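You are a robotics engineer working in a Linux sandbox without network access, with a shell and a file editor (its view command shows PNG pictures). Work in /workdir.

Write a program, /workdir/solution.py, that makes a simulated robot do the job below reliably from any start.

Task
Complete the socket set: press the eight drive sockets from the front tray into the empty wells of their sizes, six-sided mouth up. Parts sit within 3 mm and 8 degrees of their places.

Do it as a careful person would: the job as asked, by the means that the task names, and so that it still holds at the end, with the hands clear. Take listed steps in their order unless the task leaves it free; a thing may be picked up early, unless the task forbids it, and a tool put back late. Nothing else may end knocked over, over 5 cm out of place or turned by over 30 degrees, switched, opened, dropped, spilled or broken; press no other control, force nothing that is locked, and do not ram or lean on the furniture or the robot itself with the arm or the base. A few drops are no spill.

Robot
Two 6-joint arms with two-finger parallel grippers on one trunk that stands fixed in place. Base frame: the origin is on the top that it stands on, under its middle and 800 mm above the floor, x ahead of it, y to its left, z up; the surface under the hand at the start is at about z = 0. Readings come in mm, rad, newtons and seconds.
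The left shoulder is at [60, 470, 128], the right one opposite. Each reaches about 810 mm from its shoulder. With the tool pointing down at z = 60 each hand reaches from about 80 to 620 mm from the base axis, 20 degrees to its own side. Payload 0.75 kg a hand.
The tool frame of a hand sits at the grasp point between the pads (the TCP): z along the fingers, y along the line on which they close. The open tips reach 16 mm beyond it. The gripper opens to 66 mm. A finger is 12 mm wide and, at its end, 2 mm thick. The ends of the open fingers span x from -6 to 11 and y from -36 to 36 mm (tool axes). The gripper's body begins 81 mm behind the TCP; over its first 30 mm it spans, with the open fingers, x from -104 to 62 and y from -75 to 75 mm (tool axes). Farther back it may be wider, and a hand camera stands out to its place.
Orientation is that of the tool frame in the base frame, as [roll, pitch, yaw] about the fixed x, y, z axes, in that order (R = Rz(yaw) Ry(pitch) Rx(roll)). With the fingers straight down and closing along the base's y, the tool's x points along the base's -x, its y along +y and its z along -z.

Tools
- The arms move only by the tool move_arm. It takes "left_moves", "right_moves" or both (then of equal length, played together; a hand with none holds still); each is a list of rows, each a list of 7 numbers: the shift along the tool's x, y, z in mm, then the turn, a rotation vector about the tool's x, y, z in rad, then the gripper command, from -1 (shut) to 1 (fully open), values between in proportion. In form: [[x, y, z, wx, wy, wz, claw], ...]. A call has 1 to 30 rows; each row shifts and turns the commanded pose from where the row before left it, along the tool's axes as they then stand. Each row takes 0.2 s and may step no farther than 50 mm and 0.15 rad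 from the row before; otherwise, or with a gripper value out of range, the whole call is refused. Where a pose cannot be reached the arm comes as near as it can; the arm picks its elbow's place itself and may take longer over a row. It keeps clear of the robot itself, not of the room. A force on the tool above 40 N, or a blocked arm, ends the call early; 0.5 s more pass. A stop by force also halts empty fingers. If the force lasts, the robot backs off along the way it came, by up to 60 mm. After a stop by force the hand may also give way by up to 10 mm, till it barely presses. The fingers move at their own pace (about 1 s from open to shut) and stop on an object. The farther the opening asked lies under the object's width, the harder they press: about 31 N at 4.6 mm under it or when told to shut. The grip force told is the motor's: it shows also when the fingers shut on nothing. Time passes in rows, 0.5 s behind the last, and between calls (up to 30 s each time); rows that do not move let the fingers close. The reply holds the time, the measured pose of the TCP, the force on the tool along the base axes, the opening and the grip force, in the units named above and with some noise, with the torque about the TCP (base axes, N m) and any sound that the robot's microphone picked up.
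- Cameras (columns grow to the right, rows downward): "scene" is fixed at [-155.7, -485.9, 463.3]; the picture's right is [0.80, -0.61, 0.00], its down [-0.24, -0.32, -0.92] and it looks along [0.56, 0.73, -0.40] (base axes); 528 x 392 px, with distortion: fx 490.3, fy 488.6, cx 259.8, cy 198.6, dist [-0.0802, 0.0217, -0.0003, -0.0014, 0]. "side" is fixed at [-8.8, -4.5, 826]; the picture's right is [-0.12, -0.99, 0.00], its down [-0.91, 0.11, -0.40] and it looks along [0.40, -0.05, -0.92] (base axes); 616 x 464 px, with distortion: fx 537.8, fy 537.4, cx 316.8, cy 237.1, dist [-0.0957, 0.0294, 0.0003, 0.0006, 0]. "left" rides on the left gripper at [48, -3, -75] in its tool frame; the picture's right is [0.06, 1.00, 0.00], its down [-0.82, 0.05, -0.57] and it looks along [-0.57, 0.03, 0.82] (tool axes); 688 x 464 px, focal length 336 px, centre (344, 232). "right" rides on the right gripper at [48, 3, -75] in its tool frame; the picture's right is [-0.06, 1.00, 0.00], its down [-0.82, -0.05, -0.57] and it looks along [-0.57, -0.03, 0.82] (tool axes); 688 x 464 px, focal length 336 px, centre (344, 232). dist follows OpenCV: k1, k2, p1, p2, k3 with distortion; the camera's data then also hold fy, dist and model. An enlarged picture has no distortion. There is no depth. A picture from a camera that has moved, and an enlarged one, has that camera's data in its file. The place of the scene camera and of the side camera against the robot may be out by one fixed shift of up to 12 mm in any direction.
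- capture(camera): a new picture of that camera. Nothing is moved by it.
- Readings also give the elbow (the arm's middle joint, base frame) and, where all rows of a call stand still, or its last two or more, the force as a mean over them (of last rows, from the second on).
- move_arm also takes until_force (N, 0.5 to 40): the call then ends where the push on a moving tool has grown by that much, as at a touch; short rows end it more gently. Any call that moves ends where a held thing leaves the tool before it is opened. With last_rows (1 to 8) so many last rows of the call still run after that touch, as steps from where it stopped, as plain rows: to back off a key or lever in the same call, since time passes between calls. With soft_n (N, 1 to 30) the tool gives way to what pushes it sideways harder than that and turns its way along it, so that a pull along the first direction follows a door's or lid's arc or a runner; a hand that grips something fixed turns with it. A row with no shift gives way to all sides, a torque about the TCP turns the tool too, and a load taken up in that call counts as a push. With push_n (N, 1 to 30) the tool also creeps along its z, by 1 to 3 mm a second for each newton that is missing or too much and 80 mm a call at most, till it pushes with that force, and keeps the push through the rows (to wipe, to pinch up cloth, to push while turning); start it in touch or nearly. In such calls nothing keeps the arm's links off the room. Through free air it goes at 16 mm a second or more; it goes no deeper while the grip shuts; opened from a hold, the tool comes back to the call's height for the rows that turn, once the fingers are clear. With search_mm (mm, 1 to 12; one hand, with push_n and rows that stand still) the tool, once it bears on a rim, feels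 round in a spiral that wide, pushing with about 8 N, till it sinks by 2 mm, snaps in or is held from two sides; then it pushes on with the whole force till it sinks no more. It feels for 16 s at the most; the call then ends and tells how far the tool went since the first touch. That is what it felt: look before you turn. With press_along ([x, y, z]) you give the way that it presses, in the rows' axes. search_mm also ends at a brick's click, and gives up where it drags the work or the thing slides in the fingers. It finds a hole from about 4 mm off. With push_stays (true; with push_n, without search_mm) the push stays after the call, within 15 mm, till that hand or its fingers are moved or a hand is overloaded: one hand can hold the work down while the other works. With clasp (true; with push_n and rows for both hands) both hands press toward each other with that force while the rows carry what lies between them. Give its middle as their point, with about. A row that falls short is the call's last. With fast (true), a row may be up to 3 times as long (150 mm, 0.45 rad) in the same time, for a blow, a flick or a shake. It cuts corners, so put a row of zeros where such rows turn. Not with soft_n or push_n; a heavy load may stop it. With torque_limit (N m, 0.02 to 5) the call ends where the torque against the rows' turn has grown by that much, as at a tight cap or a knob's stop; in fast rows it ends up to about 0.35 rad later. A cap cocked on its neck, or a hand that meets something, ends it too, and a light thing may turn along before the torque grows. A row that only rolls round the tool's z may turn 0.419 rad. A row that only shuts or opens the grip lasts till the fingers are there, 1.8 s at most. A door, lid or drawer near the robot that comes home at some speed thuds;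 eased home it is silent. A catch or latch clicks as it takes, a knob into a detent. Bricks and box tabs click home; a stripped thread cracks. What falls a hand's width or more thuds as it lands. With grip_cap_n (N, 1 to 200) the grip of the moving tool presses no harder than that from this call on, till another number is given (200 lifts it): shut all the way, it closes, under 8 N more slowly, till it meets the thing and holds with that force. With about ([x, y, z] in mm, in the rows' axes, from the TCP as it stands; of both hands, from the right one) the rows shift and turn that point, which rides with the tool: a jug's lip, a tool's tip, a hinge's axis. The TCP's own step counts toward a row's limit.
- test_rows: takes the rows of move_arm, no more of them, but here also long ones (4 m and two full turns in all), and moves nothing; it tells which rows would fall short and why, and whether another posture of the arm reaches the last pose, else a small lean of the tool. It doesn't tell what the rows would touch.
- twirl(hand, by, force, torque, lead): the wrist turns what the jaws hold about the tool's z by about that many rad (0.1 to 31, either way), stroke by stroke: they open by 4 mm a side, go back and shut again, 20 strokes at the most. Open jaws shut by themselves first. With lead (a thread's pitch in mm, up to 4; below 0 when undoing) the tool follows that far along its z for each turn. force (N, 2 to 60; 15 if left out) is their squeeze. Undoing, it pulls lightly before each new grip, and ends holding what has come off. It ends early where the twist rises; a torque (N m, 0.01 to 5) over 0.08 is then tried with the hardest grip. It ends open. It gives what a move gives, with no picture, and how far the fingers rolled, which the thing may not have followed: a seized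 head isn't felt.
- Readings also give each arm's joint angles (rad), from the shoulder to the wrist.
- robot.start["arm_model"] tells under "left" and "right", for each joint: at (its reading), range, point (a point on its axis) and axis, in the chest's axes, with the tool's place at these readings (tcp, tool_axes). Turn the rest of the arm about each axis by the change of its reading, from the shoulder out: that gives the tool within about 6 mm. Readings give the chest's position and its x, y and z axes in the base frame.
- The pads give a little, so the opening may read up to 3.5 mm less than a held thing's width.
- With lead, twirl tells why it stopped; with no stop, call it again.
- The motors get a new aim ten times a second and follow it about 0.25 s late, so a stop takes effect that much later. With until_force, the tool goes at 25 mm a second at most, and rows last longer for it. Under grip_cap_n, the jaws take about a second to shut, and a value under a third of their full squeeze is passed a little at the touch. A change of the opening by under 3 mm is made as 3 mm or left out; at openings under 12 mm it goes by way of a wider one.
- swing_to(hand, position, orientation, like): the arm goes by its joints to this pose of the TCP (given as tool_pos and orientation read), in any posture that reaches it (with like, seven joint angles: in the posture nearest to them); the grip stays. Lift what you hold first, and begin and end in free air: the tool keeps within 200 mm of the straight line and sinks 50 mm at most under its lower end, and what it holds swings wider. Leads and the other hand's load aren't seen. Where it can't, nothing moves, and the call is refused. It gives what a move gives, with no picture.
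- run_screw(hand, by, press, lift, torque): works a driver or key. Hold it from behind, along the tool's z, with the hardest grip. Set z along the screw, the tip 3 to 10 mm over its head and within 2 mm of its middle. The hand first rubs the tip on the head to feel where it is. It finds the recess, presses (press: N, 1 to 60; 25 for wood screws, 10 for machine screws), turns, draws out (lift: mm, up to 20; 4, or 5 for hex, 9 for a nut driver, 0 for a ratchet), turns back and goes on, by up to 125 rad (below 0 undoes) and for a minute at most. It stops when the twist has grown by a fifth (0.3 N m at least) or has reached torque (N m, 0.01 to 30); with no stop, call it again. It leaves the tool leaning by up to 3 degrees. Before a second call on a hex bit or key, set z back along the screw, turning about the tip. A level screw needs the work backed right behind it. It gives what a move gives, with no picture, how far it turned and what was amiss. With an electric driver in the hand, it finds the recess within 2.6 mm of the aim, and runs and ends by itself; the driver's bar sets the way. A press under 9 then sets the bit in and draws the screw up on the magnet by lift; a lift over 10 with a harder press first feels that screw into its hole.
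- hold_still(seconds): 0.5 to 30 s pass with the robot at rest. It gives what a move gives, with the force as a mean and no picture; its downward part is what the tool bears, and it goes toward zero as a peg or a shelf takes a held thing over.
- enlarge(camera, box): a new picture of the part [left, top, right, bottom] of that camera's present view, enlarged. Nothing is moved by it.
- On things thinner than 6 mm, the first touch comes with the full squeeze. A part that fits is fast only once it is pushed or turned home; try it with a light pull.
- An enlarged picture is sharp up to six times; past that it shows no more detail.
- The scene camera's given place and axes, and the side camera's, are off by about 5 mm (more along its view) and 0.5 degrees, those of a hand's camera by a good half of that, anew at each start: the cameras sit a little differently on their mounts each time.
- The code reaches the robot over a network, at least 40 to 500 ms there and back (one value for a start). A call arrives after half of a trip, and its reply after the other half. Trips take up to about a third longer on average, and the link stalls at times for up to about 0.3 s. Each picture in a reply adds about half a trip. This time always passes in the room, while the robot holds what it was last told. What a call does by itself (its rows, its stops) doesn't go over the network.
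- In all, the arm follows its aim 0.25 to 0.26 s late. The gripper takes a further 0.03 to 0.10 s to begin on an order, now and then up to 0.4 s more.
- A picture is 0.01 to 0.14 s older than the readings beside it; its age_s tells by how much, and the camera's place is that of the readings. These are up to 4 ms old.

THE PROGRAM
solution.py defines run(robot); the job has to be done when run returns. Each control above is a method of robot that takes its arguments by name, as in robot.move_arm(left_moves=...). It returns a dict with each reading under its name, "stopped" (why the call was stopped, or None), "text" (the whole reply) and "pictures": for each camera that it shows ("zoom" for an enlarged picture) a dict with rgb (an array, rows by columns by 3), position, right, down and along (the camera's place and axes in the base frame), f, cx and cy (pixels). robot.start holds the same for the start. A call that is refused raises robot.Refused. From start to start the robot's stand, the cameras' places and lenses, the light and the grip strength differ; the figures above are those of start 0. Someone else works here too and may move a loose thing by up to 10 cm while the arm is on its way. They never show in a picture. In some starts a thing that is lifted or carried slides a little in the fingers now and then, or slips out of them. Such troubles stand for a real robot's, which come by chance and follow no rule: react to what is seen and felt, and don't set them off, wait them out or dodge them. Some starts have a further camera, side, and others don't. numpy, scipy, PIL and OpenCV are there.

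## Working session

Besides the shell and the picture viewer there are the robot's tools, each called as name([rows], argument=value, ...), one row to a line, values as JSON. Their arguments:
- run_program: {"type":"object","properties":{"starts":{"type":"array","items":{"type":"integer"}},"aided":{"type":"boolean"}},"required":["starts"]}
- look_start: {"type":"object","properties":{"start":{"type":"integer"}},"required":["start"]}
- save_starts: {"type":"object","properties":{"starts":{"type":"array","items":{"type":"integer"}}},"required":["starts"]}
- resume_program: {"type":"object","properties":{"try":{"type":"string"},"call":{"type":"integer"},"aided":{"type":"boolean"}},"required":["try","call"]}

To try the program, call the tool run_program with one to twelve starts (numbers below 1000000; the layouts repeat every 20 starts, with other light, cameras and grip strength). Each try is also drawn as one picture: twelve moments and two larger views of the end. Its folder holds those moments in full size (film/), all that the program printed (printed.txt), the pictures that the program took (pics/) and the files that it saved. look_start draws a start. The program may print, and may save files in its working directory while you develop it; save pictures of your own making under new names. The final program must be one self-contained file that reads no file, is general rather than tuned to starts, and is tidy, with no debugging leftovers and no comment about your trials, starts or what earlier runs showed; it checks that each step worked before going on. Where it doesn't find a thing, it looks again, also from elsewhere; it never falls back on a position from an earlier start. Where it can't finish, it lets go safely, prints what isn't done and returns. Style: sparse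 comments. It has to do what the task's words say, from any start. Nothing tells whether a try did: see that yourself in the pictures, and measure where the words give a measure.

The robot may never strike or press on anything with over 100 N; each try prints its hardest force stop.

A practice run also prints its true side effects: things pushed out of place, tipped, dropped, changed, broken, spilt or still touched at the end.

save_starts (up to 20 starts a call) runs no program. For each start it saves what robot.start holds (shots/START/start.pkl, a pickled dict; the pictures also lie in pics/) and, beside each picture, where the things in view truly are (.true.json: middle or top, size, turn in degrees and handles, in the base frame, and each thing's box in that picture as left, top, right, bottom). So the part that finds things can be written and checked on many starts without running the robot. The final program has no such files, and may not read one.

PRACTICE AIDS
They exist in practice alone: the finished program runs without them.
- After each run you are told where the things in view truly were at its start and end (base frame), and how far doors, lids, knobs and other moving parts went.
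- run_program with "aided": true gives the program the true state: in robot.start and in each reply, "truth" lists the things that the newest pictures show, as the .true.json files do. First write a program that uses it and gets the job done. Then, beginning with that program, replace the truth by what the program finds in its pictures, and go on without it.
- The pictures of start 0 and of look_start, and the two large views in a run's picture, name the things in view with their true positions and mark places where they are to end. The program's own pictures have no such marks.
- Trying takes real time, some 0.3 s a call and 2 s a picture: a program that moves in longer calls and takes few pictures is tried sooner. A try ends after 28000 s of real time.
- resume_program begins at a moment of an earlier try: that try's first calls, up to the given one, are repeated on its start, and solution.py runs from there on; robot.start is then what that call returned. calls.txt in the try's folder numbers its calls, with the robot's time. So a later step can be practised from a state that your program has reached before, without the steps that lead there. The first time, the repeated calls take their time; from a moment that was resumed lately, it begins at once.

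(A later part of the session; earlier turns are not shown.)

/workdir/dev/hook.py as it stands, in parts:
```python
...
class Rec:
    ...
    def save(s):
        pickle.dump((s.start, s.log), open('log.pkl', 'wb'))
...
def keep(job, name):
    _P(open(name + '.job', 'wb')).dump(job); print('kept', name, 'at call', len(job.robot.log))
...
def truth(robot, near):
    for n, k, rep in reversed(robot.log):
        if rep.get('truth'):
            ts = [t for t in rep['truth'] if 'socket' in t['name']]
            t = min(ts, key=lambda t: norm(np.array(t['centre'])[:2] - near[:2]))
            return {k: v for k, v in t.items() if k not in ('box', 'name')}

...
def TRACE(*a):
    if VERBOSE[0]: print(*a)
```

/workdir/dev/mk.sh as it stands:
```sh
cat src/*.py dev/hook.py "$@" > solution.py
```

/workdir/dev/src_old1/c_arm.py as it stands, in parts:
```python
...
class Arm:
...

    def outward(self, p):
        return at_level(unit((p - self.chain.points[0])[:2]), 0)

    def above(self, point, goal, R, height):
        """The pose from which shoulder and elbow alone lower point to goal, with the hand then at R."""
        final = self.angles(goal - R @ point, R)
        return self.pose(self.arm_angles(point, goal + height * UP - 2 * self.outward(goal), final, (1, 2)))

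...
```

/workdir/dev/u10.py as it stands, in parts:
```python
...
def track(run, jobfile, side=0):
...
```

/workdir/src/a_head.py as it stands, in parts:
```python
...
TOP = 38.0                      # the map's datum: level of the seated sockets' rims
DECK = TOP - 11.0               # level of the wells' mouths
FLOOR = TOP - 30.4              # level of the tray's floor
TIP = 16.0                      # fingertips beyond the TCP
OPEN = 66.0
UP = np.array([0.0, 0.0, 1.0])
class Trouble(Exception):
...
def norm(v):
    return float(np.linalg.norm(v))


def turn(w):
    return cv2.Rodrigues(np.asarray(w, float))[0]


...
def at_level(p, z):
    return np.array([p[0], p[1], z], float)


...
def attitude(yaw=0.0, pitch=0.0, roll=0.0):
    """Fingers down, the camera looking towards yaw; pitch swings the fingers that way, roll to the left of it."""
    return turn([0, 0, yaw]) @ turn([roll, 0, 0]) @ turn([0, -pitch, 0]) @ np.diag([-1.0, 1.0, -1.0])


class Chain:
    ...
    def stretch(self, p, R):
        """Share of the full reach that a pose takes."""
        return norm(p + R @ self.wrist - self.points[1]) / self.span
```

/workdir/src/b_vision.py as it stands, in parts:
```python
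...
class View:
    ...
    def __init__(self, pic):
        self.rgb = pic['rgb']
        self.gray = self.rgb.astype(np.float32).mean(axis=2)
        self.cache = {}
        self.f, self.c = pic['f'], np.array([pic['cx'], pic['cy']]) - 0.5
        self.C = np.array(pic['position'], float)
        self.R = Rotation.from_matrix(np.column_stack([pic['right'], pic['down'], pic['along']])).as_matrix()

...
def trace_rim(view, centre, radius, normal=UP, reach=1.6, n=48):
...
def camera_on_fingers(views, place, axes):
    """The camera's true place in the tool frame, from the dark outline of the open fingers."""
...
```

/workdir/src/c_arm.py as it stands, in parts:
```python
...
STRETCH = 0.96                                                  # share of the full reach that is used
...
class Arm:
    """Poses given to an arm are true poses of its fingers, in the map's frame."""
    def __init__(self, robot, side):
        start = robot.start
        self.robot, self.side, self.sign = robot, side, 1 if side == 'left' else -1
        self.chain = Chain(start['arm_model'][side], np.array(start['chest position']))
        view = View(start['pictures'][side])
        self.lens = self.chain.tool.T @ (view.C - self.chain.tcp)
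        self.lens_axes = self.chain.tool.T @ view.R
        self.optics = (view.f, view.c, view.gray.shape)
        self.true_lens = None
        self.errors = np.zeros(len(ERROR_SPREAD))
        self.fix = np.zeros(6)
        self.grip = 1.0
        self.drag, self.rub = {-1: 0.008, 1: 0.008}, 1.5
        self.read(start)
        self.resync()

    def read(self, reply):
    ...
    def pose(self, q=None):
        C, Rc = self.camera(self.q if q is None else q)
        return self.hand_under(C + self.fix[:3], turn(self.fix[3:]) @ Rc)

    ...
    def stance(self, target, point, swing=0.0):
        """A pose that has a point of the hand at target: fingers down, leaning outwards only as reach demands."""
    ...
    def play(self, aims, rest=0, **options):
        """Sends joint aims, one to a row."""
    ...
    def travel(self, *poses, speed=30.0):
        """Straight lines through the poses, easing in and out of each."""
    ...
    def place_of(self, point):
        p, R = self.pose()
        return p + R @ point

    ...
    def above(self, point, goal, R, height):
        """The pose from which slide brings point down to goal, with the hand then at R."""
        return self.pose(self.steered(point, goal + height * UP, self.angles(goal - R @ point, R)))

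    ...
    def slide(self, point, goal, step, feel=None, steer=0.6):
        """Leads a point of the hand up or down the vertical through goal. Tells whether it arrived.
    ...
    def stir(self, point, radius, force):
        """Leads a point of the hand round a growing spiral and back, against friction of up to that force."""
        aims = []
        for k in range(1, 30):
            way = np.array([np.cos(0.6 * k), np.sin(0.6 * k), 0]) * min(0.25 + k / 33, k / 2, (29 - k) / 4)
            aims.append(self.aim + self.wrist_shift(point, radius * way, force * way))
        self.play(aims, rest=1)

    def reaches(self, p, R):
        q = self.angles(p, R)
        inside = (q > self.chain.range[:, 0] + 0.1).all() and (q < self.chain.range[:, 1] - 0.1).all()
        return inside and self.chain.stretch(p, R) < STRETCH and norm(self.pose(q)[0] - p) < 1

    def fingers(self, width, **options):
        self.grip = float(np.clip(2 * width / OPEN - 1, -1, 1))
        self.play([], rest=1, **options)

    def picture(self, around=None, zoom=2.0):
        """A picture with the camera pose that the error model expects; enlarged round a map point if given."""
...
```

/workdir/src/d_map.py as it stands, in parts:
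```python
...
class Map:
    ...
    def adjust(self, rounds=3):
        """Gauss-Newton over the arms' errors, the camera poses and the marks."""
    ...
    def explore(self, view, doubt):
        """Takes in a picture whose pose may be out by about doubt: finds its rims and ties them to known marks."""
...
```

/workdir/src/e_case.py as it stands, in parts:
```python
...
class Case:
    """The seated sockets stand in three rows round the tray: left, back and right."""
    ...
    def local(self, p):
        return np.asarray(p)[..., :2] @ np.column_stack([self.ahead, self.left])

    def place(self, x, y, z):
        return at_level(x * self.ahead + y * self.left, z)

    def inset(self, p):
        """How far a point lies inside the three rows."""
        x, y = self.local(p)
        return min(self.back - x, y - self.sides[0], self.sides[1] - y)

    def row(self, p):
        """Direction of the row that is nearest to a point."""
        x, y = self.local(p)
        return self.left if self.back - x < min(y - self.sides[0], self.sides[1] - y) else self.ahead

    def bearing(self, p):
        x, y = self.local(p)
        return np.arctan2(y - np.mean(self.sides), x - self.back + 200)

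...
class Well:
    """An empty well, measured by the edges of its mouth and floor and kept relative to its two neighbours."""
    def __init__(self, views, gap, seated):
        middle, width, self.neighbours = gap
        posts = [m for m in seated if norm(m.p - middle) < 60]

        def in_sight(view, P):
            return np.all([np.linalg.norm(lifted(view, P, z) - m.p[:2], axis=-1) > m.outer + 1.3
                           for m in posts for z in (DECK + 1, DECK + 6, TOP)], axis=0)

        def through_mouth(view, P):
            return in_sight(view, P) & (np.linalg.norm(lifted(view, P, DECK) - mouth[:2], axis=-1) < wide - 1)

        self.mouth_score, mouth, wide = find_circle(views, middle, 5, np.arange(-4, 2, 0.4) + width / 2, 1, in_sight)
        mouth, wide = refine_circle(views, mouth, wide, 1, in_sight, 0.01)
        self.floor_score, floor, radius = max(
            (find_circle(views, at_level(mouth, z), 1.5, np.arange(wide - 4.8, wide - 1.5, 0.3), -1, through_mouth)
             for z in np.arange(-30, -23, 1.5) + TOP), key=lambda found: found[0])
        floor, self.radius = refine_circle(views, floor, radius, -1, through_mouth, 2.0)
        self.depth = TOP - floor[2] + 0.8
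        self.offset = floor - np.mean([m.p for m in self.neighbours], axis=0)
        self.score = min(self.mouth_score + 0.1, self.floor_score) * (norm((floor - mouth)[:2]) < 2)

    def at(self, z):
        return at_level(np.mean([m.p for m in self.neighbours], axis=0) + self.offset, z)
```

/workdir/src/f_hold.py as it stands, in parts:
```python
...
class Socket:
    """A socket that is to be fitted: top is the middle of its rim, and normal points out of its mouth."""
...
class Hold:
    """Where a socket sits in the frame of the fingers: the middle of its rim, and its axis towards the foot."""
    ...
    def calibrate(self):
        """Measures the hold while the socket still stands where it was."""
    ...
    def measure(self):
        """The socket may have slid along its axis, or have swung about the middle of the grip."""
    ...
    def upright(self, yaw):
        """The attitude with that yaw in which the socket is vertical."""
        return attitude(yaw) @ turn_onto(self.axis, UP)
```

```bash
cd /workdir && cat > src/g_job.py <<'EOF'
# ---------------------------------------------------------------- the job

COUNT = 8
CLEAR = 90.0        # level at which the TCP passes over everything, also with a socket in the fingers
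TILT = 0.09         # a socket that leans a little slips off the edge of a well's mouth into it


class Job:
    def __init__(self, robot):
        self.robot = robot
        self.arms = [Arm(robot, 'left'), Arm(robot, 'right')]
        self.map = Map(self.arms)
        self.case, self.hold = None, None
        self.wells, self.sockets = [], []

    def rise(self, arm):
        p, R = arm.pose()
        return at_level(p, max(p[2], CLEAR)), R

    def park(self, arm):
        arm.travel(self.rise(arm), (np.array([290.0, 340.0 * arm.sign, 220.0]), attitude()))
        arm.parked = True

    def engage(self, arm):
        """Only one arm is over the case at a time."""
        for other in self.arms:
            if other is not arm and not other.parked:
                self.park(other)
        arm.parked = False

    # ------------------------------------------------------------ looking

    def survey(self):
        spots = [(260, 50, 170), (240, 110, 150), (230, 210, 150), (320, 210, 150), (410, 210, 150), (480, 170, 140),
                 (420, 70, 130), (330, 50, 140)]
        for arm in self.arms:
            self.engage(arm)
            views = []
            for k, (x, y, z) in enumerate(spots):
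                arm.travel((np.array([x, y * arm.sign, z], float), attitude()))
                views.append(arm.picture())
                self.map.explore(views[-1], doubt=(14, 8, 6)[k] if k < 3 else 4)
            arm.true_lens = camera_on_fingers(views, arm.lens, arm.lens_axes)
            TRACE('lens', arm.true_lens, arm.lens)
        self.case = Case(self.map.marks)
        for mark in self.case.seated:
            mark.level, mark.spread = TOP, 0.05
        self.map.adjust(4)
        TRACE('case', len(self.case.seated), self.case.ahead, self.case.sides, self.case.back, self.case.front)

    def find_wells(self):
        gaps = self.case.gaps()
        for arm in self.arms[::-1]:
            self.engage(arm)
            mine = [g for g in gaps if min(self.arms, key=lambda a: norm(g[0] - a.chain.points[1])) is arm]
            for gap in sorted(mine, key=lambda g: -abs(self.case.bearing(g[0]))):
                views = []
                for swing in (0.7, -0.7):
                    arm.travel(arm.stance(gap[0], np.array([15.0, 0, 70]), swing))
                    views.append(arm.picture(gap[0], 2.0))
                    self.map.track(views[-1])
                well = Well(views, gap, self.case.seated)
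                TRACE('well', well.at(0).round(2), 'scores %.2f %.2f' % (well.mouth_score, well.floor_score), 'd %.1f depth %.1f gap %.1f' % (2 * well.radius, well.depth, gap[1]))
                if well.score > 0.42:
                    self.wells.append(well)

    def scan_tray(self):
        """Finds anew the sockets that stand loose."""
        case = self.case
        for mark in self.map.marks:
            mark.present &= case.inset(mark.p) < 12
        for arm in sorted(self.arms, key=lambda a: a.parked):
            self.engage(arm)
            arm.grip = 1.0
            for x, y, z in ((-10, 130, 110), (25, 70, 120), (-10, 10, 110)):
                spot = case.place(case.front + x, np.mean(case.sides) + y * arm.sign, z)
                arm.travel(self.rise(arm), (spot, attitude()))
                self.map.explore(arm.picture(), doubt=3)
        self.sockets = [Socket(m) for m in self.map.marks if m.present and len(m.seen) >= 2 and case.inset(m.p) > 20
                        and case.local(m.p)[0] < case.back - 130 and FLOOR + 22 < m.p[2] < FLOOR + 33]
        self.assign()

    def assign(self):
        """A socket goes by its width and its length: its rim ends level with the others."""
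        wells = [w for w in self.wells if not w.filled]
        cost = np.array([[(2 * w.radius + 1 - 2 * s.radius) ** 2 + 1.5 * min((w.depth - s.length) ** 2, 4) for w in wells]
                         for s in self.sockets]).reshape(len(self.sockets), len(wells))
        for i, j in zip(*linear_sum_assignment(np.minimum(cost, 20))):
            if cost[i, j] < 12:
                self.sockets[i].well = wells[j]
            TRACE('socket', self.sockets[i].top, '%.1f %.1f' % (2 * self.sockets[i].radius, self.sockets[i].length), len(self.sockets[i].mark.seen), wells[j].at(0), 'cost %.1f' % cost[i, j])

    # ------------------------------------------------------------ handling

    def plan(self, *places):
        """The arm that reaches all the places with the least lean, and that lean."""
        for lean in np.arange(0, 1.0, 0.03):
            for arm in sorted(self.arms, key=lambda a: norm(places[-1] - a.chain.points[1])):
                attitudes = [attitude(arm.heading(p), lean) for p in places]
                if all(arm.chain.stretch(p - R @ [2, 0, 5], R) < STRETCH for p, R in zip(places, attitudes)):
                    return arm, lean
        return None, np.inf

    def pick(self, arm, socket, lean):
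        self.engage(arm)
        mark, depth = socket.mark, 0.38 * socket.length
        R = attitude(arm.heading(socket.top), lean)
        axis = R.T @ -UP
        top = np.array([3.0, 0, TIP - depth / 2]) - axis * depth / 2
        arm.grip = 2 * (2 * socket.radius + 14) / OPEN - 1
        arm.travel(self.rise(arm), arm.above(top, socket.top, R, 36))
        if mark not in self.map.track(arm.picture()):
            raise Trouble('%s is not where it was' % socket)
        socket.top = mark.p
        arm.slide(top, socket.top + 8 * UP, 9)
        if not arm.slide(top, socket.top, 3, feel=4):
            raise Trouble('the fingers did not get down beside %s' % socket)
        arm.fingers(0)
        mark.present = False
        hold = Hold(arm, socket, top, axis)
        if abs(arm.width - 2 * socket.radius) > 3.5 or not (hold.calibrate() or hold.measure()):
            arm.fingers(2 * socket.radius + 14)
            raise Trouble('%s was not grasped well' % socket)
        self.hold = hold

    def let_go(self):
        arm = self.hold.arm
        arm.fingers(max(2 * self.hold.socket.radius, arm.width) + 6)
        arm.play([], rest=2)
        self.hold = None

    def carry(self, goal, R):
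        arm = self.hold.arm
        arm.travel(self.rise(arm), arm.above(self.hold.foot, goal, R, 64 - goal[2]))

    def insert(self):
        """Lowers the held socket into its well as far as the fingers can follow. Tells whether it went in."""
        hold = self.hold
        arm, well = hold.arm, hold.socket.well
        out, heading = self.case.outward(well.at(0)), arm.heading(well.at(0))
        along = heading + (np.arctan2(out[1], out[0]) - heading) % np.pi - np.pi / 2
        axis = None
        for attempt in range(6):
            if axis is None or norm(axis - hold.axis) > 0.06:
                axis = hold.axis
                attitudes = [turn(TILT * np.cross(out, UP)) @ hold.upright(yaw) for yaw in (along, heading)] + [hold.upright(heading)]
                R = next((R for R in attitudes if arm.reaches(well.at(DECK) - R @ hold.foot, R)), None)
                if R is None:
                    return False
                self.carry(well.at(DECK), R)
            aim = 0.6 * out + (attempt > 1) * 1.6 * turn([0, 0, 2.1 * attempt]) @ out
            arm.slide(hold.foot, well.at(48) + aim, 5)
            if not hold.measure() or hold.top[2] > TIP - 3:
                return False
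            shown = self.map.track(arm.picture())
            TRACE('   shown', len(shown), 'fix', arm.fix[:3], TRUTH(well.at(0)), arm.place_of((hold.top + hold.foot) / 2))
            arm.slide(hold.foot, well.at(TOP + 3) + aim, 4)
            arm.slide(hold.foot, well.at(DECK + 6) + aim, 3.5, feel=3)
            for k in range(4):
                arm.slide(hold.foot, well.at(DECK - 5.5) + aim, 1.5, feel=2 + 0.4 * k, steer=0.4)
                TRACE('    at', (arm.place_of(hold.foot) - well.at(0)).round(1), arm.force[2], arm.rub)
                if arm.place_of(hold.foot)[2] < DECK - 4 or k == 3:
                    break
                arm.stir(hold.foot, 1.5 + 0.5 * k, 0.8 + 0.2 * k)
            seen = hold.measure()
            foot = arm.place_of(hold.foot) - well.at(DECK)
            TRACE('  TRY', attempt, 'foot', foot.round(1), 'tip z %.1f' % arm.place_of(np.array([3, 0, TIP]))[2], 'tilt %.1f' % np.degrees(hold.tilt()), TRUTH(well.at(0)), 'call', len(self.robot.log))
            if seen and foot[2] < -3.3 and norm(foot[:2]) < 3.5 and hold.tilt() < 0.22:
                return True
            arm.slide(hold.foot, well.at(58), 12, steer=0.3)
        return False

    def seat(self, arm, socket):
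        """Presses a socket home with both fingertips on its rim, and checks it."""
        well = socket.well
        lean = np.arccos(-arm.pose()[1][2, 2])
        tips = np.array([4 + 5 * min(lean / 0.15, 1), 0, TIP])
        arm.slide(tips, at_level(arm.place_of(tips), TOP + 20), 24, steer=0)
        for force in (8, 20, 32):
            arm.fingers(2 * socket.radius - 5)
            arm.slide(tips, well.at(TOP + 4), 6, feel=5)
            arm.slide(tips, well.at(TOP - 5), 3, feel=force, steer=0.3)
            level = arm.place_of(tips)[2]
            arm.slide(tips, at_level(arm.place_of(tips), TOP + 22), 26, steer=0)
            view = arm.picture(well.at(TOP), 2.0)
            self.map.track(view)
            rim = trace_rim(view, well.at(TOP), socket.radius + 0.1, reach=2.2)
            TRACE('  SEAT level %.1f' % level, rim and (rim.centre - well.at(TOP), 'mid %.2f %.2f oval %.3f cover %.2f' % (rim.mid, socket.mark.mid, rim.oval, rim.cover)), TRUTH(well.at(0)))
            if rim and level < TOP + 1.5 and norm(rim.centre - well.at(TOP)) < 2 and abs(rim.outer - socket.radius) < 0.7:
                well.filled = True
                return
        raise Trouble('%s did not go home' % socket)

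    def free_spot(self):
        """A place on the tray's floor that is far from the loose sockets and near the middle."""
        case = self.case
        spots = [case.place(case.front + 60, np.mean(case.sides) + y, FLOOR) for y in np.arange(-140, 141, 5.0)]
        others = [s for s in self.sockets if s.mark.present]
        return max(spots, key=lambda p: min([norm((p - s.top)[:2]) - s.radius for s in others] + [35]) - 0.02 * norm(p - spots[28]))

    def put_down(self):
        """Stands the held socket in the tray."""
        hold, spot = self.hold, self.free_spot()
        arm = hold.arm
        self.carry(spot, hold.upright(arm.heading(spot)))
        hold.measure()
        arm.slide(hold.foot, spot + 12 * UP, 9)
        arm.slide(hold.foot, spot - 6 * UP, 2, feel=2.5)
        self.let_go()
        arm.fingers(arm.width + 8)
        arm.slide(hold.top, arm.place_of(hold.top) + 30 * UP, 30, steer=0)

    def fit(self, socket):
        arm, lean = self.plan(socket.top, socket.well.at(52))
        direct = lean < 0.45
        if not direct:
            arm, lean = self.plan(socket.top, self.free_spot() + 30 * UP)
        TRACE('PICK', socket, arm.side, 'lean %.0f' % np.degrees(lean), socket.top, 'call', len(self.robot.log))
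        self.pick(arm, socket, lean)
        if not (direct and self.insert()):
            self.put_down()
            raise Trouble('%s was put back for a new grasp' % socket)
        self.let_go()
        self.seat(arm, socket)

    def recover(self):
        if self.hold and self.hold.arm.width > self.hold.socket.radius:
            self.put_down()
        self.hold = None

    def work(self):
        self.survey()
        self.find_wells()
        KEEP(self, 'wells')
        self.fill()

    def fill(self):
        self.scan_tray()
        for _ in range(3 * COUNT):
            todo = [s for s in self.sockets if s.well and not s.well.filled and s.well.tries < 4]
            if not todo:
                break
            socket = min(todo, key=lambda s: (s.well.tries, self.plan(s.top, s.well.at(52))[0].parked))
            socket.well.tries += 1
            try:
                self.fit(socket)
            except Trouble as trouble:
                print(trouble)
                self.recover()
                self.scan_tray()
        for arm in self.arms:
            self.park(arm)
        print('filled', sum(w.filled for w in self.wells), 'of', len(self.wells))


EOF
python - <<'EOF'
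e = open('/workdir/src/e_case.py').read()
a = e.index('    def row(self, p):'); b = e.index('    def bearing(')
e = e[:a] + '''    def outward(self, p):
        """The way across the row that is nearest to a point, out of the case."""
        x, y = self.local(p)
        nearest = np.argmin([self.back - x, y - self.sides[0], self.sides[1] - y])
        return at_level((self.ahead, -self.left, self.left)[nearest], 0)

''' + e[b:]
e = e.replace("        self.score = min(", "        self.filled, self.tries = False, 0\n        self.score = min(")
open('/workdir/src/e_case.py', 'w').write(e)
s = open('/workdir/src/c_arm.py').read()
s = s.replace("        self.grip = 1.0\n", "        self.grip, self.parked = 1.0, False\n")
open('/workdir/src/c_arm.py', 'w').write(s)
s = open('/workdir/src/b_vision.py').read()
s = s.replace("""        self.rgb = pic['rgb']
        self.gray = self.rgb.astype(np.float32).mean(axis=2)""", """        self.gray = pic['rgb'].astype(np.float32).mean(axis=2)""")
open('/workdir/src/b_vision.py', 'w').write(s)
h = open('/workdir/dev/hook.py').read()
h += '''
ROBOT = [None]
def TRUTH(p):
    t = truth(ROBOT[0], p) if ROBOT[0] else None
    return t and (t['centre'], t['tilt'], t['size'][0])
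def KEEP(job, name): keep(job, name)
'''
h = h.replace("            t = min(ts,", "            if not ts: return None\n            t = min(ts,")
open('/workdir/dev/hook.py', 'w').write(h)
EOF
cat > dev/full.py <<'EOF'
def run(robot):
    robot = ROBOT[0] = Rec(robot)
    try:
        Job(robot).work()
    finally:
        robot.save()
        print('.\n' * 400)
EOF
sh dev/mk.sh dev/full.py && python -c "import solution"; du -sh runs; df -h . | tail -1
```

```text
778M	runs
/dev/vda        252G  2.3G   79G   3% /
```

run_program(starts=[1,2], aided=true)

```text
start 1: the program crashed; ended at 240 s after 106 calls; force stops 0; side effects: socket38in is still touched; picture: runs/022_start1/film.png
truly, at the start (base frame, mm): three-eighths drive socket middle [261.0, 58.0, 23.0], turned -90.0 degrees; three-eighths drive socket middle [260.0, -114.0, 23.0], turned -90.0 degrees; three-eighths drive socket middle [260.0, -28.0, 23.0], turned 83.0 degrees; three-eighths drive socket middle [279.0, 101.0, 21.0], turned 83.0 degrees; three-eighths drive socket middle [260.0, -200.0, 21.0], turned 78.0 degrees; three-eighths drive socket middle [278.0, -71.0, 21.0], turned 87.0 degrees; quarter drive socket middle [279.0, 15.0, 20.0], turned 80.0 degrees; quarter drive socket middle [270.0, -166.0, 20.0], turned -9.0 degrees; three-eighths drive socket middle [390.0, -268.0, 25.0], turned 120.0 degrees; three-eighths drive socket middle [412.0, -268.0, 25.0], turned -112.0 degrees; quarter drive socket middle [350.0, -268.0, 26.0], turned 6.0 degrees; three-eighths drive socket middle [434.0, -268.0, 25.0], turned 141.0 degrees; quarter drive socket middle [329.0, -268.0, 26.0], turned -115.0 degrees; three-eighths drive socket middle [457.0, -262.0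, 25.0], turned -101.0 degrees; quarter drive socket middle [310.0, -268.0, 26.0], turned 87.0 degrees; three-eighths drive socket middle [461.0, -242.0, 25.0], turned 43.0 degrees
truly, at the end (base frame, mm): three-eighths drive socket middle [261.0, 58.0, 23.0], turned -90.0 degrees; three-eighths drive socket middle [458.0, -108.0, 43.0], turned -61.0 degrees; three-eighths drive socket middle [260.0, -28.0, 23.0], turned 83.0 degrees; three-eighths drive socket middle [279.0, 101.0, 21.0], turned 83.0 degrees; three-eighths drive socket middle [260.0, -200.0, 21.0], turned 78.0 degrees; three-eighths drive socket middle [278.0, -71.0, 21.0], turned 87.0 degrees; quarter drive socket middle [279.0, 15.0, 20.0], turned 80.0 degrees; quarter drive socket middle [270.0, -166.0, 20.0], turned -9.0 degrees; three-eighths drive socket middle [461.0, -134.0, 25.0], turned -125.0 degrees; three-eighths drive socket middle [459.0, -79.0, 23.0], turned -136.0 degrees; three-eighths drive socket middle [461.0, -157.0, 25.0], turned 82.0 degrees; three-eighths drive socket middle [459.0, -52.0, 23.0], turned -27.0 degrees; bit clip middle [404.0, -63.0, 22.0], turned -90.0 degrees; three-eighths drive socket middle [462.0, -179.0, 25.0], turned 65.0 degrees; three-eighths drive deep socket middle [546.0, -103.0, 29.0], turned -90.0 degrees; nylon pouch middle [383.0, -156.0, 28.0]
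truly, parts that move: small ratchet reversing lever turns from -24 (shut) to 24 (open) degrees: -24 at the start, -24 to -24 on the way, -24 at the end; small ratchet release button slides from 0 (shut) to 2 (open) mm: -0 at the start, -0 to -0 on the way, -0 at the end; large ratchet release button slides from 0 (shut) to 2 (open) mm: -0 at the start, -0 to -0 on the way, -0 at the end; large ratchet reversing lever turns from -24 (shut) to 24 (open) degrees: -24 at the start, -24 to -24 on the way, -24 at the end
0.1 -0.8] rub 0.4 [-1.3 -0.8  0.2] [ -3.   0.   7.   7. -12.  -6.]
      z 30.8 off [ 0.1 -0.3] rub 0.4 [-1.4 -0.2  0.3] [ -3.   3.   7.   7. -11.  -6.]
      z 30.8 off [ 0.1 -0.3] rub 0.4 [-5.1 -3.8  4.1] [ -3.   6.   7.   8. -13.  -6.]
    at [ 0.7 -0.3 30.8] 4.1 0.3592710040000001
      z 27.4 off [-0.7  0.2] rub 0.4 [-1.7 -0.8  5. ] [ -1.   0.  11.  -1. -17.  -1.]
    at [-0.1  0.1 27.4] 5.0 0.3592710040000001
    at [ 0.   0.8 27.1] 4.6 0.3592710040000001
      z 27.1 off [-0.4  0.6] rub 0.4 [-3.5 -2.   5.9] [ -2.   1.  14.  -2. -19.   1.]
    at [ 0.2  0.6 27.1] 5.9 0.3592710040000001
   held [ 2.49 -0.78  4.3 ] 0.1 score 0.52 unswung 0.52 24.1
.
.
.
.
.
.
.
.
.
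.
.
.
.
.
.
.
.
.
.
.
.
.
.
.
.
.
.
.
.
.
.
.
.
.
.
.
.
.
.
.
.
.
.
.
.
.
.
.
.
.
.
.
.
.
.
.
.
.
.
.
.
.
.
.
.
.
.
.
.
.
.
.
.
.
.
.
.
.
.
.
.
.
.
.
.
.
.
.
.
.
.
.
.
.
.
.
.
.
.
.
.
.
.
.
.
.
.
.
.
.
.
.
.
.
.
.
.
.
.
.
.
.
.
.
.
.
.
.
.
.
.
.
.
.
.
.
.
.
.
.
.
.
.
.
.
.
.
.
.
.
.
.
.
.
.
.
.
.
.
.
.
.
.
.
.
.
.
.
.
.
.
.
.
.
.
.
.
.
.
.
.
.
.
.
.
.
.
.
.
.
.
.
.
.
.
.
.
.
.
.
.
.
.
.
.
.
.
.
.
.
.
.
.
.
.
.
.
.
.
.
.
.
.
.
.
.
.
.
.
.
.
.
.
.
.
.
.
.
.
.
.
.
.
.
.
.
.
.
.
.
.
.
.
.
.
.
.
.
.
.
.
.
.
.
.
.
.
.
.
.
.
.
.
.
.
.
.
.
.
.
.
.
.
.
.
.
.
.
.
.
.
.
.
.
.
.
.
.
.
.
.
.
.
.
.
.
.
.
.
.
.
.
.
.
.
.
.
.
.
.
.
.
.
.
.
.
.
.
.
.
.
.
.
.
.
.
.
.
.
.
.
.
.
.
.
.
.
.
.
.
.
.
.
.
.
.
.
.
.
.
.
.
.
.
.
.
.
.
.
.
.
.
.
.
.
.
.
.
.
.
.
.
.
.
.
.
.
.
.
.
.
.
.
.
.
.
.
.
.
.

Traceback (most recent call last):
  File "solution.py", line 1234, in run
    Job(robot).work()
    ~~~~~~~~~~~~~~~^^
  File "solution.py", line 1166, in work
    self.fill()
    ~~~~~~~~~^^
  File "solution.py", line 1177, in fill
    self.fit(socket)
    ~~~~~~~~^^^^^^^^
  File "solution.py", line 1151, in fit
    if not (direct and self.insert()):
                       ~~~~~~~~~~~^^
  File "solution.py", line 1098, in insert
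    TRACE('  TRY', attempt, 'foot', foot.round(1), 'tip z %.1f' % arm.place_of(np.array([3, 0, TIP]))[2], 'tilt %.1f' % np.degrees(hold.tilt()), TRUTH(well.at(0)), 'call', len(self.robot.log))
                                                                                                                                   ^^^^^^^^^
AttributeError: 'Hold' object has no attribute 'tilt'

start 2: the program crashed; ended at 709 s after 244 calls; force stops 0; side effects: socket14mm is still touched; picture: runs/022_start2/film.png
truly, at the start (base frame, mm): three-eighths drive socket middle [261.0, 108.0, 23.0], turned -90.0 degrees; three-eighths drive socket middle [260.0, -64.0, 23.0], turned -90.0 degrees; three-eighths drive socket middle [260.0, 22.0, 23.0], turned 83.0 degrees; three-eighths drive socket middle [279.0, 151.0, 21.0], turned 83.0 degrees; three-eighths drive socket middle [260.0, -150.0, 21.0], turned 78.0 degrees; three-eighths drive socket middle [278.0, -21.0, 21.0], turned 87.0 degrees; quarter drive socket middle [279.0, 65.0, 20.0], turned 80.0 degrees; quarter drive socket middle [270.0, -116.0, 20.0], turned -9.0 degrees; small ratchet reversing lever middle [351.0, 144.0, 36.0], turned to -24.0 degrees (shut -24.0, open 24.0); small ratchet release button middle [352.0, 163.0, 36.0], slid to -0.0 (shut 0.0, open 2.0); small ratchet middle [352.0, 102.0, 30.0], turned -90.0 degrees; nylon pouch middle [383.0, -106.0, 28.0]; large ratchet reversing lever middle [419.0, 142.0, 36.0], turned to -24.0 degrees (shut -24.0, open 24.0); large ratchet release button middle [421.0, 166.0, 36.0], slid to -0.0 (shut 0.0, open 2.0); spinner handle middle [385.0, 93.0, 24.0], turned -102.0 degrees; large ratchet middle [420.0, 81.0, 28.0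], turned -90.0 degrees
truly, at the end (base frame, mm): three-eighths drive socket middle [261.0, 108.0, 23.0], turned -90.0 degrees; three-eighths drive socket middle [260.0, -64.0, 23.0], turned -90.0 degrees; three-eighths drive socket middle [260.0, 22.0, 23.0], turned 83.0 degrees; three-eighths drive socket middle [279.0, 151.0, 21.0], turned 83.0 degrees; three-eighths drive socket middle [260.0, -150.0, 21.0], turned 78.0 degrees; three-eighths drive socket middle [278.0, -21.0, 21.0], turned 87.0 degrees; quarter drive socket middle [437.0, 217.0, 36.0], turned 141.0 degrees; quarter drive socket middle [270.0, -116.0, 20.0], turned -9.0 degrees; three-eighths drive socket middle [458.0, 216.0, 25.0], turned -116.0 degrees; three-eighths drive socket middle [418.0, 217.0, 25.0], turned 129.0 degrees; three-eighths drive socket middle [462.0, 198.0, 25.0], turned -111.0 degrees; three-eighths drive socket middle [398.0, 218.0, 25.0], turned 164.0 degrees; large ratchet release button middle [421.0, 166.0, 36.0], slid to -0.0 (shut 0.0, open 2.0); three-eighths drive socket middle [378.0, 219.0, 25.0], turned -111.0 degrees; three-eighths drive socket middle [460.0, 151.0, 25.0], turned -99.0 degrees; large ratchet reversing lever middle [419.0, 142.0, 36.0], turned to -24.0 degrees (shut -24.0, open 24.0)
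truly, parts that move: small ratchet reversing lever turns from -24 (shut) to 24 (open) degrees: -24 at the start, -24 to -24 on the way, -24 at the end; small ratchet release button slides from 0 (shut) to 2 (open) mm: -0 at the start, -0 to -0 on the way, -0 at the end; large ratchet reversing lever turns from -24 (shut) to 24 (open) degrees: -24 at the start, -24 to -24 on the way, -24 at the end; large ratchet release button slides from 0 (shut) to 2 (open) mm: -0 at the start, -0 to -0 on the way, -0 at the end
1.8 -0.8] rub 0.3 [-0.5 -0.7  1.7] [ 2. 12.  3. -5. -0. 10.]
      z 29.6 off [-0.3  0.6] rub 0.3 [-2.5  1.8  0.7] [ 3.  7.  3. -5. -6. 11.]
      z 28.3 off [-0.7  0.8] rub 0.3 [-3.8  1.7  0.9] [ 2.  8.  3. -5. -9. 11.]
      z 26.8 off [-0.4  0.4] rub 0.3 [-2.8  2.4  0.9] [ 2.  8.  3. -5. -9. 10.]
      z 25.6 off [-0.1  0.4] rub 0.3 [-3.3  2.2 -0.2] [  2.   8.   4.  -4. -11.  10.]
      z 24.9 off [ 0.5 -0.1] rub 0.3 [-2.   2.3  1. ] [ 2.  9.  5. -4. -9. 10.]
      z 21.6 off [-1.4  0.4] rub 0.3 [-5.3  3.5 -0.3] [  2.   6.   4.  -6. -14.  10.]
    at [-1.4  1.  21.6] -0.3 0.2732388899600003
   held [2.36 1.05 4.99] -0.2 score 0.85 unswung 0.85 13.0
.
.
.
.
.
.
.
.
.
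.
.
.
.
.
.
.
.
.
.
.
.
.
.
.
.
.
.
.
.
.
.
.
.
.
.
.
.
.
.
.
.
.
.
.
.
.
.
.
.
.
.
.
.
.
.
.
.
.
.
.
.
.
.
.
.
.
.
.
.
.
.
.
.
.
.
.
.
.
.
.
.
.
.
.
.
.
.
.
.
.
.
.
.
.
.
.
.
.
.
.
.
.
.
.
.
.
.
.
.
.
.
.
.
.
.
.
.
.
.
.
.
.
.
.
.
.
.
.
.
.
.
.
.
.
.
.
.
.
.
.
.
.
.
.
.
.
.
.
.
.
.
.
.
.
.
.
.
.
.
.
.
.
.
.
.
.
.
.
.
.
.
.
.
.
.
.
.
.
.
.
.
.
.
.
.
.
.
.
.
.
.
.
.
.
.
.
.
.
.
.
.
.
.
.
.
.
.
.
.
.
.
.
.
.
.
.
.
.
.
.
.
.
.
.
.
.
.
.
.
.
.
.
.
.
.
.
.
.
.
.
.
.
.
.
.
.
.
.
.
.
.
.
.
.
.
.
.
.
.
.
.
.
.
.
.
.
.
.
.
.
.
.
.
.
.
.
.
.
.
.
.
.
.
.
.
.
.
.
.
.
.
.
.
.
.
.
.
.
.
.
.
.
.
.
.
.
.
.
.
.
.
.
.
.
.
.
.
.
.
.
.
.
.
.
.
.
.
.
.
.
.
.
.
.
.
.
.
.
.
.
.
.
.
.
.
.
.
.
.
.
.
.
.
.
.
.
.
.
.
.
.
.
.
.
.
.
.
.
.
.
.
.
.
.
.
.
.
.
.
.
.
.
.
.
.
.
.
.
.
.
.
.
.
.
.
.
.
.
.
.

Traceback (most recent call last):
  File "solution.py", line 1234, in run
    Job(robot).work()
    ~~~~~~~~~~~~~~~^^
  File "solution.py", line 1166, in work
    self.fill()
    ~~~~~~~~~^^
  File "solution.py", line 1177, in fill
    self.fit(socket)
    ~~~~~~~~^^^^^^^^
  File "solution.py", line 1151, in fit
    if not (direct and self.insert()):
                       ~~~~~~~~~~~^^
  File "solution.py", line 1098, in insert
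    TRACE('  TRY', attempt, 'foot', foot.round(1), 'tip z %.1f' % arm.place_of(np.array([3, 0, TIP]))[2], 'tilt %.1f' % np.degrees(hold.tilt()), TRUTH(well.at(0)), 'call', len(self.robot.log))
                                                                                                                                   ^^^^^^^^^
AttributeError: 'Hold' object has no attribute 'tilt'
```

```bash
cd /workdir && for r in 022_start1 022_start2; do echo == $r; grep -v -E '^      z|^\.$|^$' runs/$r/printed.txt | sed 's/array//g; s/np.float64//g' | cut -c1-170 | head -90; done
```

```text
== 022_start1
lens [ 43.48  -2.8  -74.98] [ 48.29  -3.14 -74.95]
lens [ 54.32   3.32 -81.06] [ 47.02   2.1  -75.72]
case 31 [ 1.   -0.01] [(-269.7156139990516), (171.27826282012566)] 467.6964457712146 213.23343929964918
well [ 372.22 -267.78    0.  ] scores 0.16 0.23 d 23.4 depth 26.9 gap 24.2
well [ 466.62 -206.87    0.  ] scores 0.56 0.78 d 16.7 depth 26.6 gap 25.1
well [ 464.65 -111.46    0.  ] scores 0.53 0.77 d 21.6 depth 29.4 gap 31.3
well [227.5  169.01   0.  ] scores 0.65 0.64 d 9.5 depth 24.3 gap 16.5
well [437.65 166.7    0.  ] scores 0.61 0.76 d 14.6 depth 26.8 gap 25.7
well [462.58 123.92   0.  ] scores 0.59 0.80 d 18.8 depth 27.6 gap 27.7
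well [460.84  45.63   0.  ] scores 0.53 0.48 d 24.6 depth 30.3 gap 33.6
kept wells at call 63
socket [261.04  56.29  38.16] 28.0 30.6 2 [459.49  45.25   0.  ] cost 5.8
socket [278.68  13.42  33.85] 13.9 26.2 4 [438.07 165.73   0.  ] cost 3.3
socket [ 259.89 -115.03   38.96] 24.6 31.4 3 [ 460.71 -106.96    0.  ] cost 9.5
socket [259.81 -29.45  38.88] 22.3 31.3 4 [461.93 123.24   0.  ] cost 12.1
socket [ 260.46 -200.96   35.04] 17.7 27.4 2 [ 464.18 -202.03    0.  ] cost 1.1
socket [ 270.75 -166.49   33.2 ] 11.5 25.6 2 [227.93 168.35   0.  ] cost 3.6
PICK the socket of 25 x 31 mm right lean 0 [ 259.89 -115.03   38.96] call 76
   calibrate [ 3.45 -0.    4.59] [ 2.65 -0.8   4.6 ] (([ 2.49, -0.78,  4.6 ]), (12.434093942262228), (12.292151470058185), (0.6770833333333334), (0.0038751358282191647))
   held [ 2.49 -0.78  4.3 ] 0.1 score 0.69 unswung 0.69 24.1
   shown 9 fix [0.13 0.14 0.01] ([459.0, -109.0, 64.0], 6, 27.0) [ 460.73 -108.65   64.51]
    at [ 0.7 -0.3 30.8] 4.1 0.3592710040000001
    at [-0.1  0.1 27.4] 5.0 0.3592710040000001
    at [ 0.   0.8 27.1] 4.6 0.3592710040000001
    at [ 0.2  0.6 27.1] 5.9 0.3592710040000001
   held [ 2.49 -0.78  4.3 ] 0.1 score 0.52 unswung 0.52 24.1
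Traceback (most recent call last):
  File "solution.py", line 1234, in run
    Job(robot).work()
    ~~~~~~~~~~~~~~~^^
  File "solution.py", line 1166, in work
    self.fill()
    ~~~~~~~~~^^
  File "solution.py", line 1177, in fill
    self.fit(socket)
    ~~~~~~~~^^^^^^^^
  File "solution.py", line 1151, in fit
    if not (direct and self.insert()):
                       ~~~~~~~~~~~^^
  File "solution.py", line 1098, in insert
    TRACE('  TRY', attempt, 'foot', foot.round(1), 'tip z %.1f' % arm.place_of(np.([3, 0, TIP]))[2], 'tilt %.1f' % np.degrees(hold.tilt()), TRUTH(well.at(0)), 'call', len
                                                                                                                                   ^^^^^^^^^
AttributeError: 'Hold' object has no attribute 'tilt'
== 022_start2
lens [ 55.86  -0.95 -79.78] [ 48.12  -2.52 -74.42]
lens [ 49.54   3.73 -73.04] [ 48.07   1.69 -75.65]
case 33 [1.   0.01] [(-217.52208984788922), (222.89745257443033)] 458.65600397740684 207.7690718279483
well [ 271.1 -212.5    0. ] scores 0.64 0.58 d 12.1 depth 24.2 gap 18.3
well [ 365.61 -205.76    0.  ] scores 0.24 0.24 d 23.8 depth 24.5 gap 23.8
well [ 455.96 -144.83    0.  ] scores 0.57 0.71 d 16.7 depth 26.7 gap 24.5
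well [451.61 -50.62   0.  ] scores 0.55 0.56 d 21.4 depth 29.6 gap 31.0
well [231.23 225.07   0.  ] scores 0.64 0.47 d 9.9 depth 25.5 gap 16.0
well [440.95 226.24   0.  ] scores 0.57 0.69 d 14.7 depth 27.0 gap 25.0
well [464.52 106.41   0.  ] scores 0.47 0.65 d 24.8 depth 30.0 gap 32.5
kept wells at call 63
socket [285.61  71.05  32.92] 14.7 25.3 3 [ 270.27 -213.78    0.  ] cost 4.0
socket [267.5   27.57  37.94] 22.9 30.3 2 [451.65 -50.7    0.  ] cost 0.9
socket [ 254.4  -146.07   34.76] 18.0 27.2 2 [ 456.15 -144.86    0.  ] cost 0.4
socket [ 264.17 -111.64   32.99] 11.7 25.4 2 [231.65 225.24   0.  ] cost 0.7
socket [253.   -60.52  38.52] 24.7 30.9 2 [464.41 106.64   0.  ] cost 2.4
socket [270.24 -17.85  35.48] 14.0 27.9 2 [441.29 226.39   0.  ] cost 4.1
PICK the socket of 15 x 25 mm right lean 5 [285.61  71.05  32.92] call 76
the socket of 15 x 25 mm is not where it was
socket [ 254.5  -145.94   35.03] 17.9 27.4 2 [ 456.09 -144.89    0.  ] cost 0.8
socket [ 264.29 -111.63   33.29] 11.6 25.7 2 [231.6  225.35   0.  ] cost 0.6
socket [252.99  24.95  37.29] 22.6 29.7 2 [451.62 -50.82   0.  ] cost 0.0
socket [253.89 -60.63  37.38] 24.9 29.8 2 [464.33 106.73   0.  ] cost 0.9
socket [271.21 -17.66  34.44] 14.1 26.8 2 [441.19 226.46   0.  ] cost 2.4
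socket [285.57  71.04  33.03] 14.6 25.4 3 [ 270.42 -213.74    0.  ] cost 4.3
PICK the socket of 12 x 26 mm left lean 14 [ 264.29 -111.63   33.29] call 91
the socket of 12 x 26 mm is not where it was
socket [285.64  71.17  33.06] 14.6 25.5 3 [ 270.56 -213.8     0.  ] cost 4.3
socket [267.36  27.79  38.35] 22.9 30.8 2 [451.67 -51.08   0.  ] cost 2.0
socket [ 254.93 -146.22   34.71] 18.0 27.1 2 [ 456.1  -145.08    0.  ] cost 0.3
socket [ 264.64 -111.82   33.16] 11.7 25.6 2 [231.63 225.41   0.  ] cost 0.6
socket [253.74 -60.78  38.47] 24.7 30.9 2 [464.28 106.85   0.  ] cost 2.2
socket [270.87 -18.11  35.68] 14.1 28.1 2 [441.13 226.53   0.  ] cost 4.4
PICK the socket of 23 x 31 mm right lean 3 [267.36  27.79  38.35] call 106
the socket of 23 x 31 mm is not where it was
socket [ 254.73 -145.82   34.95] 17.9 27.4 2 [ 456.08 -144.69    0.  ] cost 0.7
socket [ 264.49 -111.42   33.3 ] 11.7 25.7 2 [231.56 225.49   0.  ] cost 0.7
socket [252.91  25.17  37.79] 22.5 30.2 2 [451.59 -50.66   0.  ] cost 0.5
socket [253.96 -60.34  37.63] 24.8 30.0 2 [464.29 106.89   0.  ] cost 0.9
socket [271.22 -17.39  34.79] 14.1 27.2 2 [441.11 226.6    0.  ] cost 2.5
socket [285.38  71.26  33.21] 14.6 25.6 3 [ 270.51 -213.56    0.  ] cost 4.9
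PICK the socket of 25 x 30 mm left lean 0 [253.96 -60.34  37.63] call 121
the socket of 25 x 30 mm is not where it was
socket [269.06 114.98  38.2 ] 28.8 30.6 2 [ 461.7  -153.48    0.  ] cost 128.3
socket [288.14  72.21  33.39] 14.5 25.8 3 [ 275.77 -218.34    0.  ] cost 5.4
socket [269.82  28.47  39.13] 23.0 31.5 2 [459.08 -59.92   0.  ] cost 5.7
socket [ 271.79 -116.57   33.41] 11.6 25.8 2 [233.07 227.15   0.  ] cost 0.6
socket [262.39 -65.54  37.76] 24.7 30.2 2 [468.   109.28   0.  ] cost 1.1
socket [280.44 -23.19  34.91] 14.1 27.3 2 [443.82 229.57   0.  ] cost 2.7
PICK the socket of 14 x 27 mm left lean 0 [280.44 -23.19  34.91] call 136
the socket of 14 x 27 mm is not where it was
socket [269.05 115.    38.24] 28.8 30.6 2 [ 461.73 -153.52    0.  ] cost 128.0
socket [288.06  72.25  33.51] 14.6 25.9 3 [ 275.9  -218.36    0.  ] cost 6.4
socket [270.31  28.48  38.47] 23.0 30.9 2 [459.11 -60.     0.  ] cost 2.6
socket [ 272.12 -116.65   33.11] 11.6 25.5 2 [233.11 227.14   0.  ] cost 0.5
socket [262.49 -65.46  37.92] 24.8 30.3 2 [467.93 109.3    0.  ] cost 1.2
socket [280.61 -23.08  35.01] 14.0 27.4 2 [443.75 229.53   0.  ] cost 3.0
PICK the socket of 15 x 26 mm right lean 7 [288.06  72.25  33.51] call 152
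the socket of 15 x 26 mm is not where it was
socket [ 272.03 -116.59   33.33] 11.7 25.7 2 [233.13 227.15   0.  ] cost 0.7
socket [262.39 -65.56  38.11] 24.7 30.5 2 [467.86 109.32   0.  ] cost 1.5
socket [280.39 -23.25  35.35] 14.0 27.8 2 [ 275.94 -218.34    0.  ] cost 6.7
socket [269.05 115.16  38.35] 28.7 30.7 2 [ 461.7  -153.49    0.  ] cost 127.2
socket [288.17  72.35  33.54] 14.7 25.9 3 [443.7  229.51   0.  ] cost 2.6
socket [270.19  28.6   38.87] 23.0 31.3 2 [459.08 -59.99   0.  ] cost 4.3
PICK the socket of 12 x 26 mm left lean 15 [ 272.03 -116.59   33.33] call 167
the socket of 12 x 26 mm is not where it was
socket [269.02 115.09  38.45] 28.8 30.8 2 [ 461.65 -153.48    0.  ] cost 128.6
socket [288.24  72.29  33.47] 14.7 25.9 3 [ 275.93 -218.34    0.  ] cost 6.4
socket [270.23  28.53  38.79] 23.0 31.2 2 [459.02 -60.01   0.  ] cost 3.9
socket [ 271.84 -116.61   33.58] 11.6 26.0 2 [233.12 227.18   0.  ] cost 0.8
socket [262.48 -65.71  37.97] 24.9 30.4 2 [467.81 109.35   0.  ] cost 0.9
socket [280.68 -23.32  34.95] 14.2 27.4 2 [443.66 229.52   0.  ] cost 2.3
PICK the socket of 23 x 31 mm right lean 3 [270.23  28.53  38.79] call 182
the socket of 23 x 31 mm is not where it was
socket [ 272.01 -116.61   33.42] 11.6 25.8 2 [233.14 227.27   0.  ] cost 0.7
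socket [261.87 -65.56  39.12] 24.6 31.5 2 [467.85 109.44   0.  ] cost 4.9
socket [279.83 -23.49  36.38] 13.9 28.8 2 [ 275.98 -218.34    0.  ] cost 6.6
socket [269.07 115.17  38.37] 28.8 30.8 2 [ 461.66 -153.48    0.  ] cost 128.0
socket [288.27  72.4   33.42] 14.7 25.8 3 [443.69 229.62   0.  ] cost 3.0
socket [270.21  28.66  38.8 ] 23.0 31.2 2 [459.02 -60.03   0.  ] cost 4.0
PICK the socket of 25 x 32 mm left lean 2 [261.87 -65.56  39.12] call 197
the socket of 25 x 32 mm is not where it was
socket [268.9  114.98  38.56] 28.7 31.0 2 [ 461.51 -153.24    0.  ] cost 127.8
socket [287.9   72.33  33.87] 14.6 26.3 3 [443.62 229.41   0.  ] cost 1.8
socket [269.97  28.62  39.14] 23.0 31.5 2 [458.83 -59.83   0.  ] cost 5.7
socket [ 272.04 -116.46   33.37] 11.6 25.8 2 [233.16 227.1    0.  ] cost 0.6
socket [262.51 -65.44  37.94] 24.7 30.3 2 [467.74 109.28   0.  ] cost 1.3
socket [280.58 -23.    35.09] 14.0 27.5 2 [ 275.95 -218.17    0.  ] cost 6.7
PICK the socket of 15 x 26 mm left lean 0 [287.9   72.33  33.87] call 212
```

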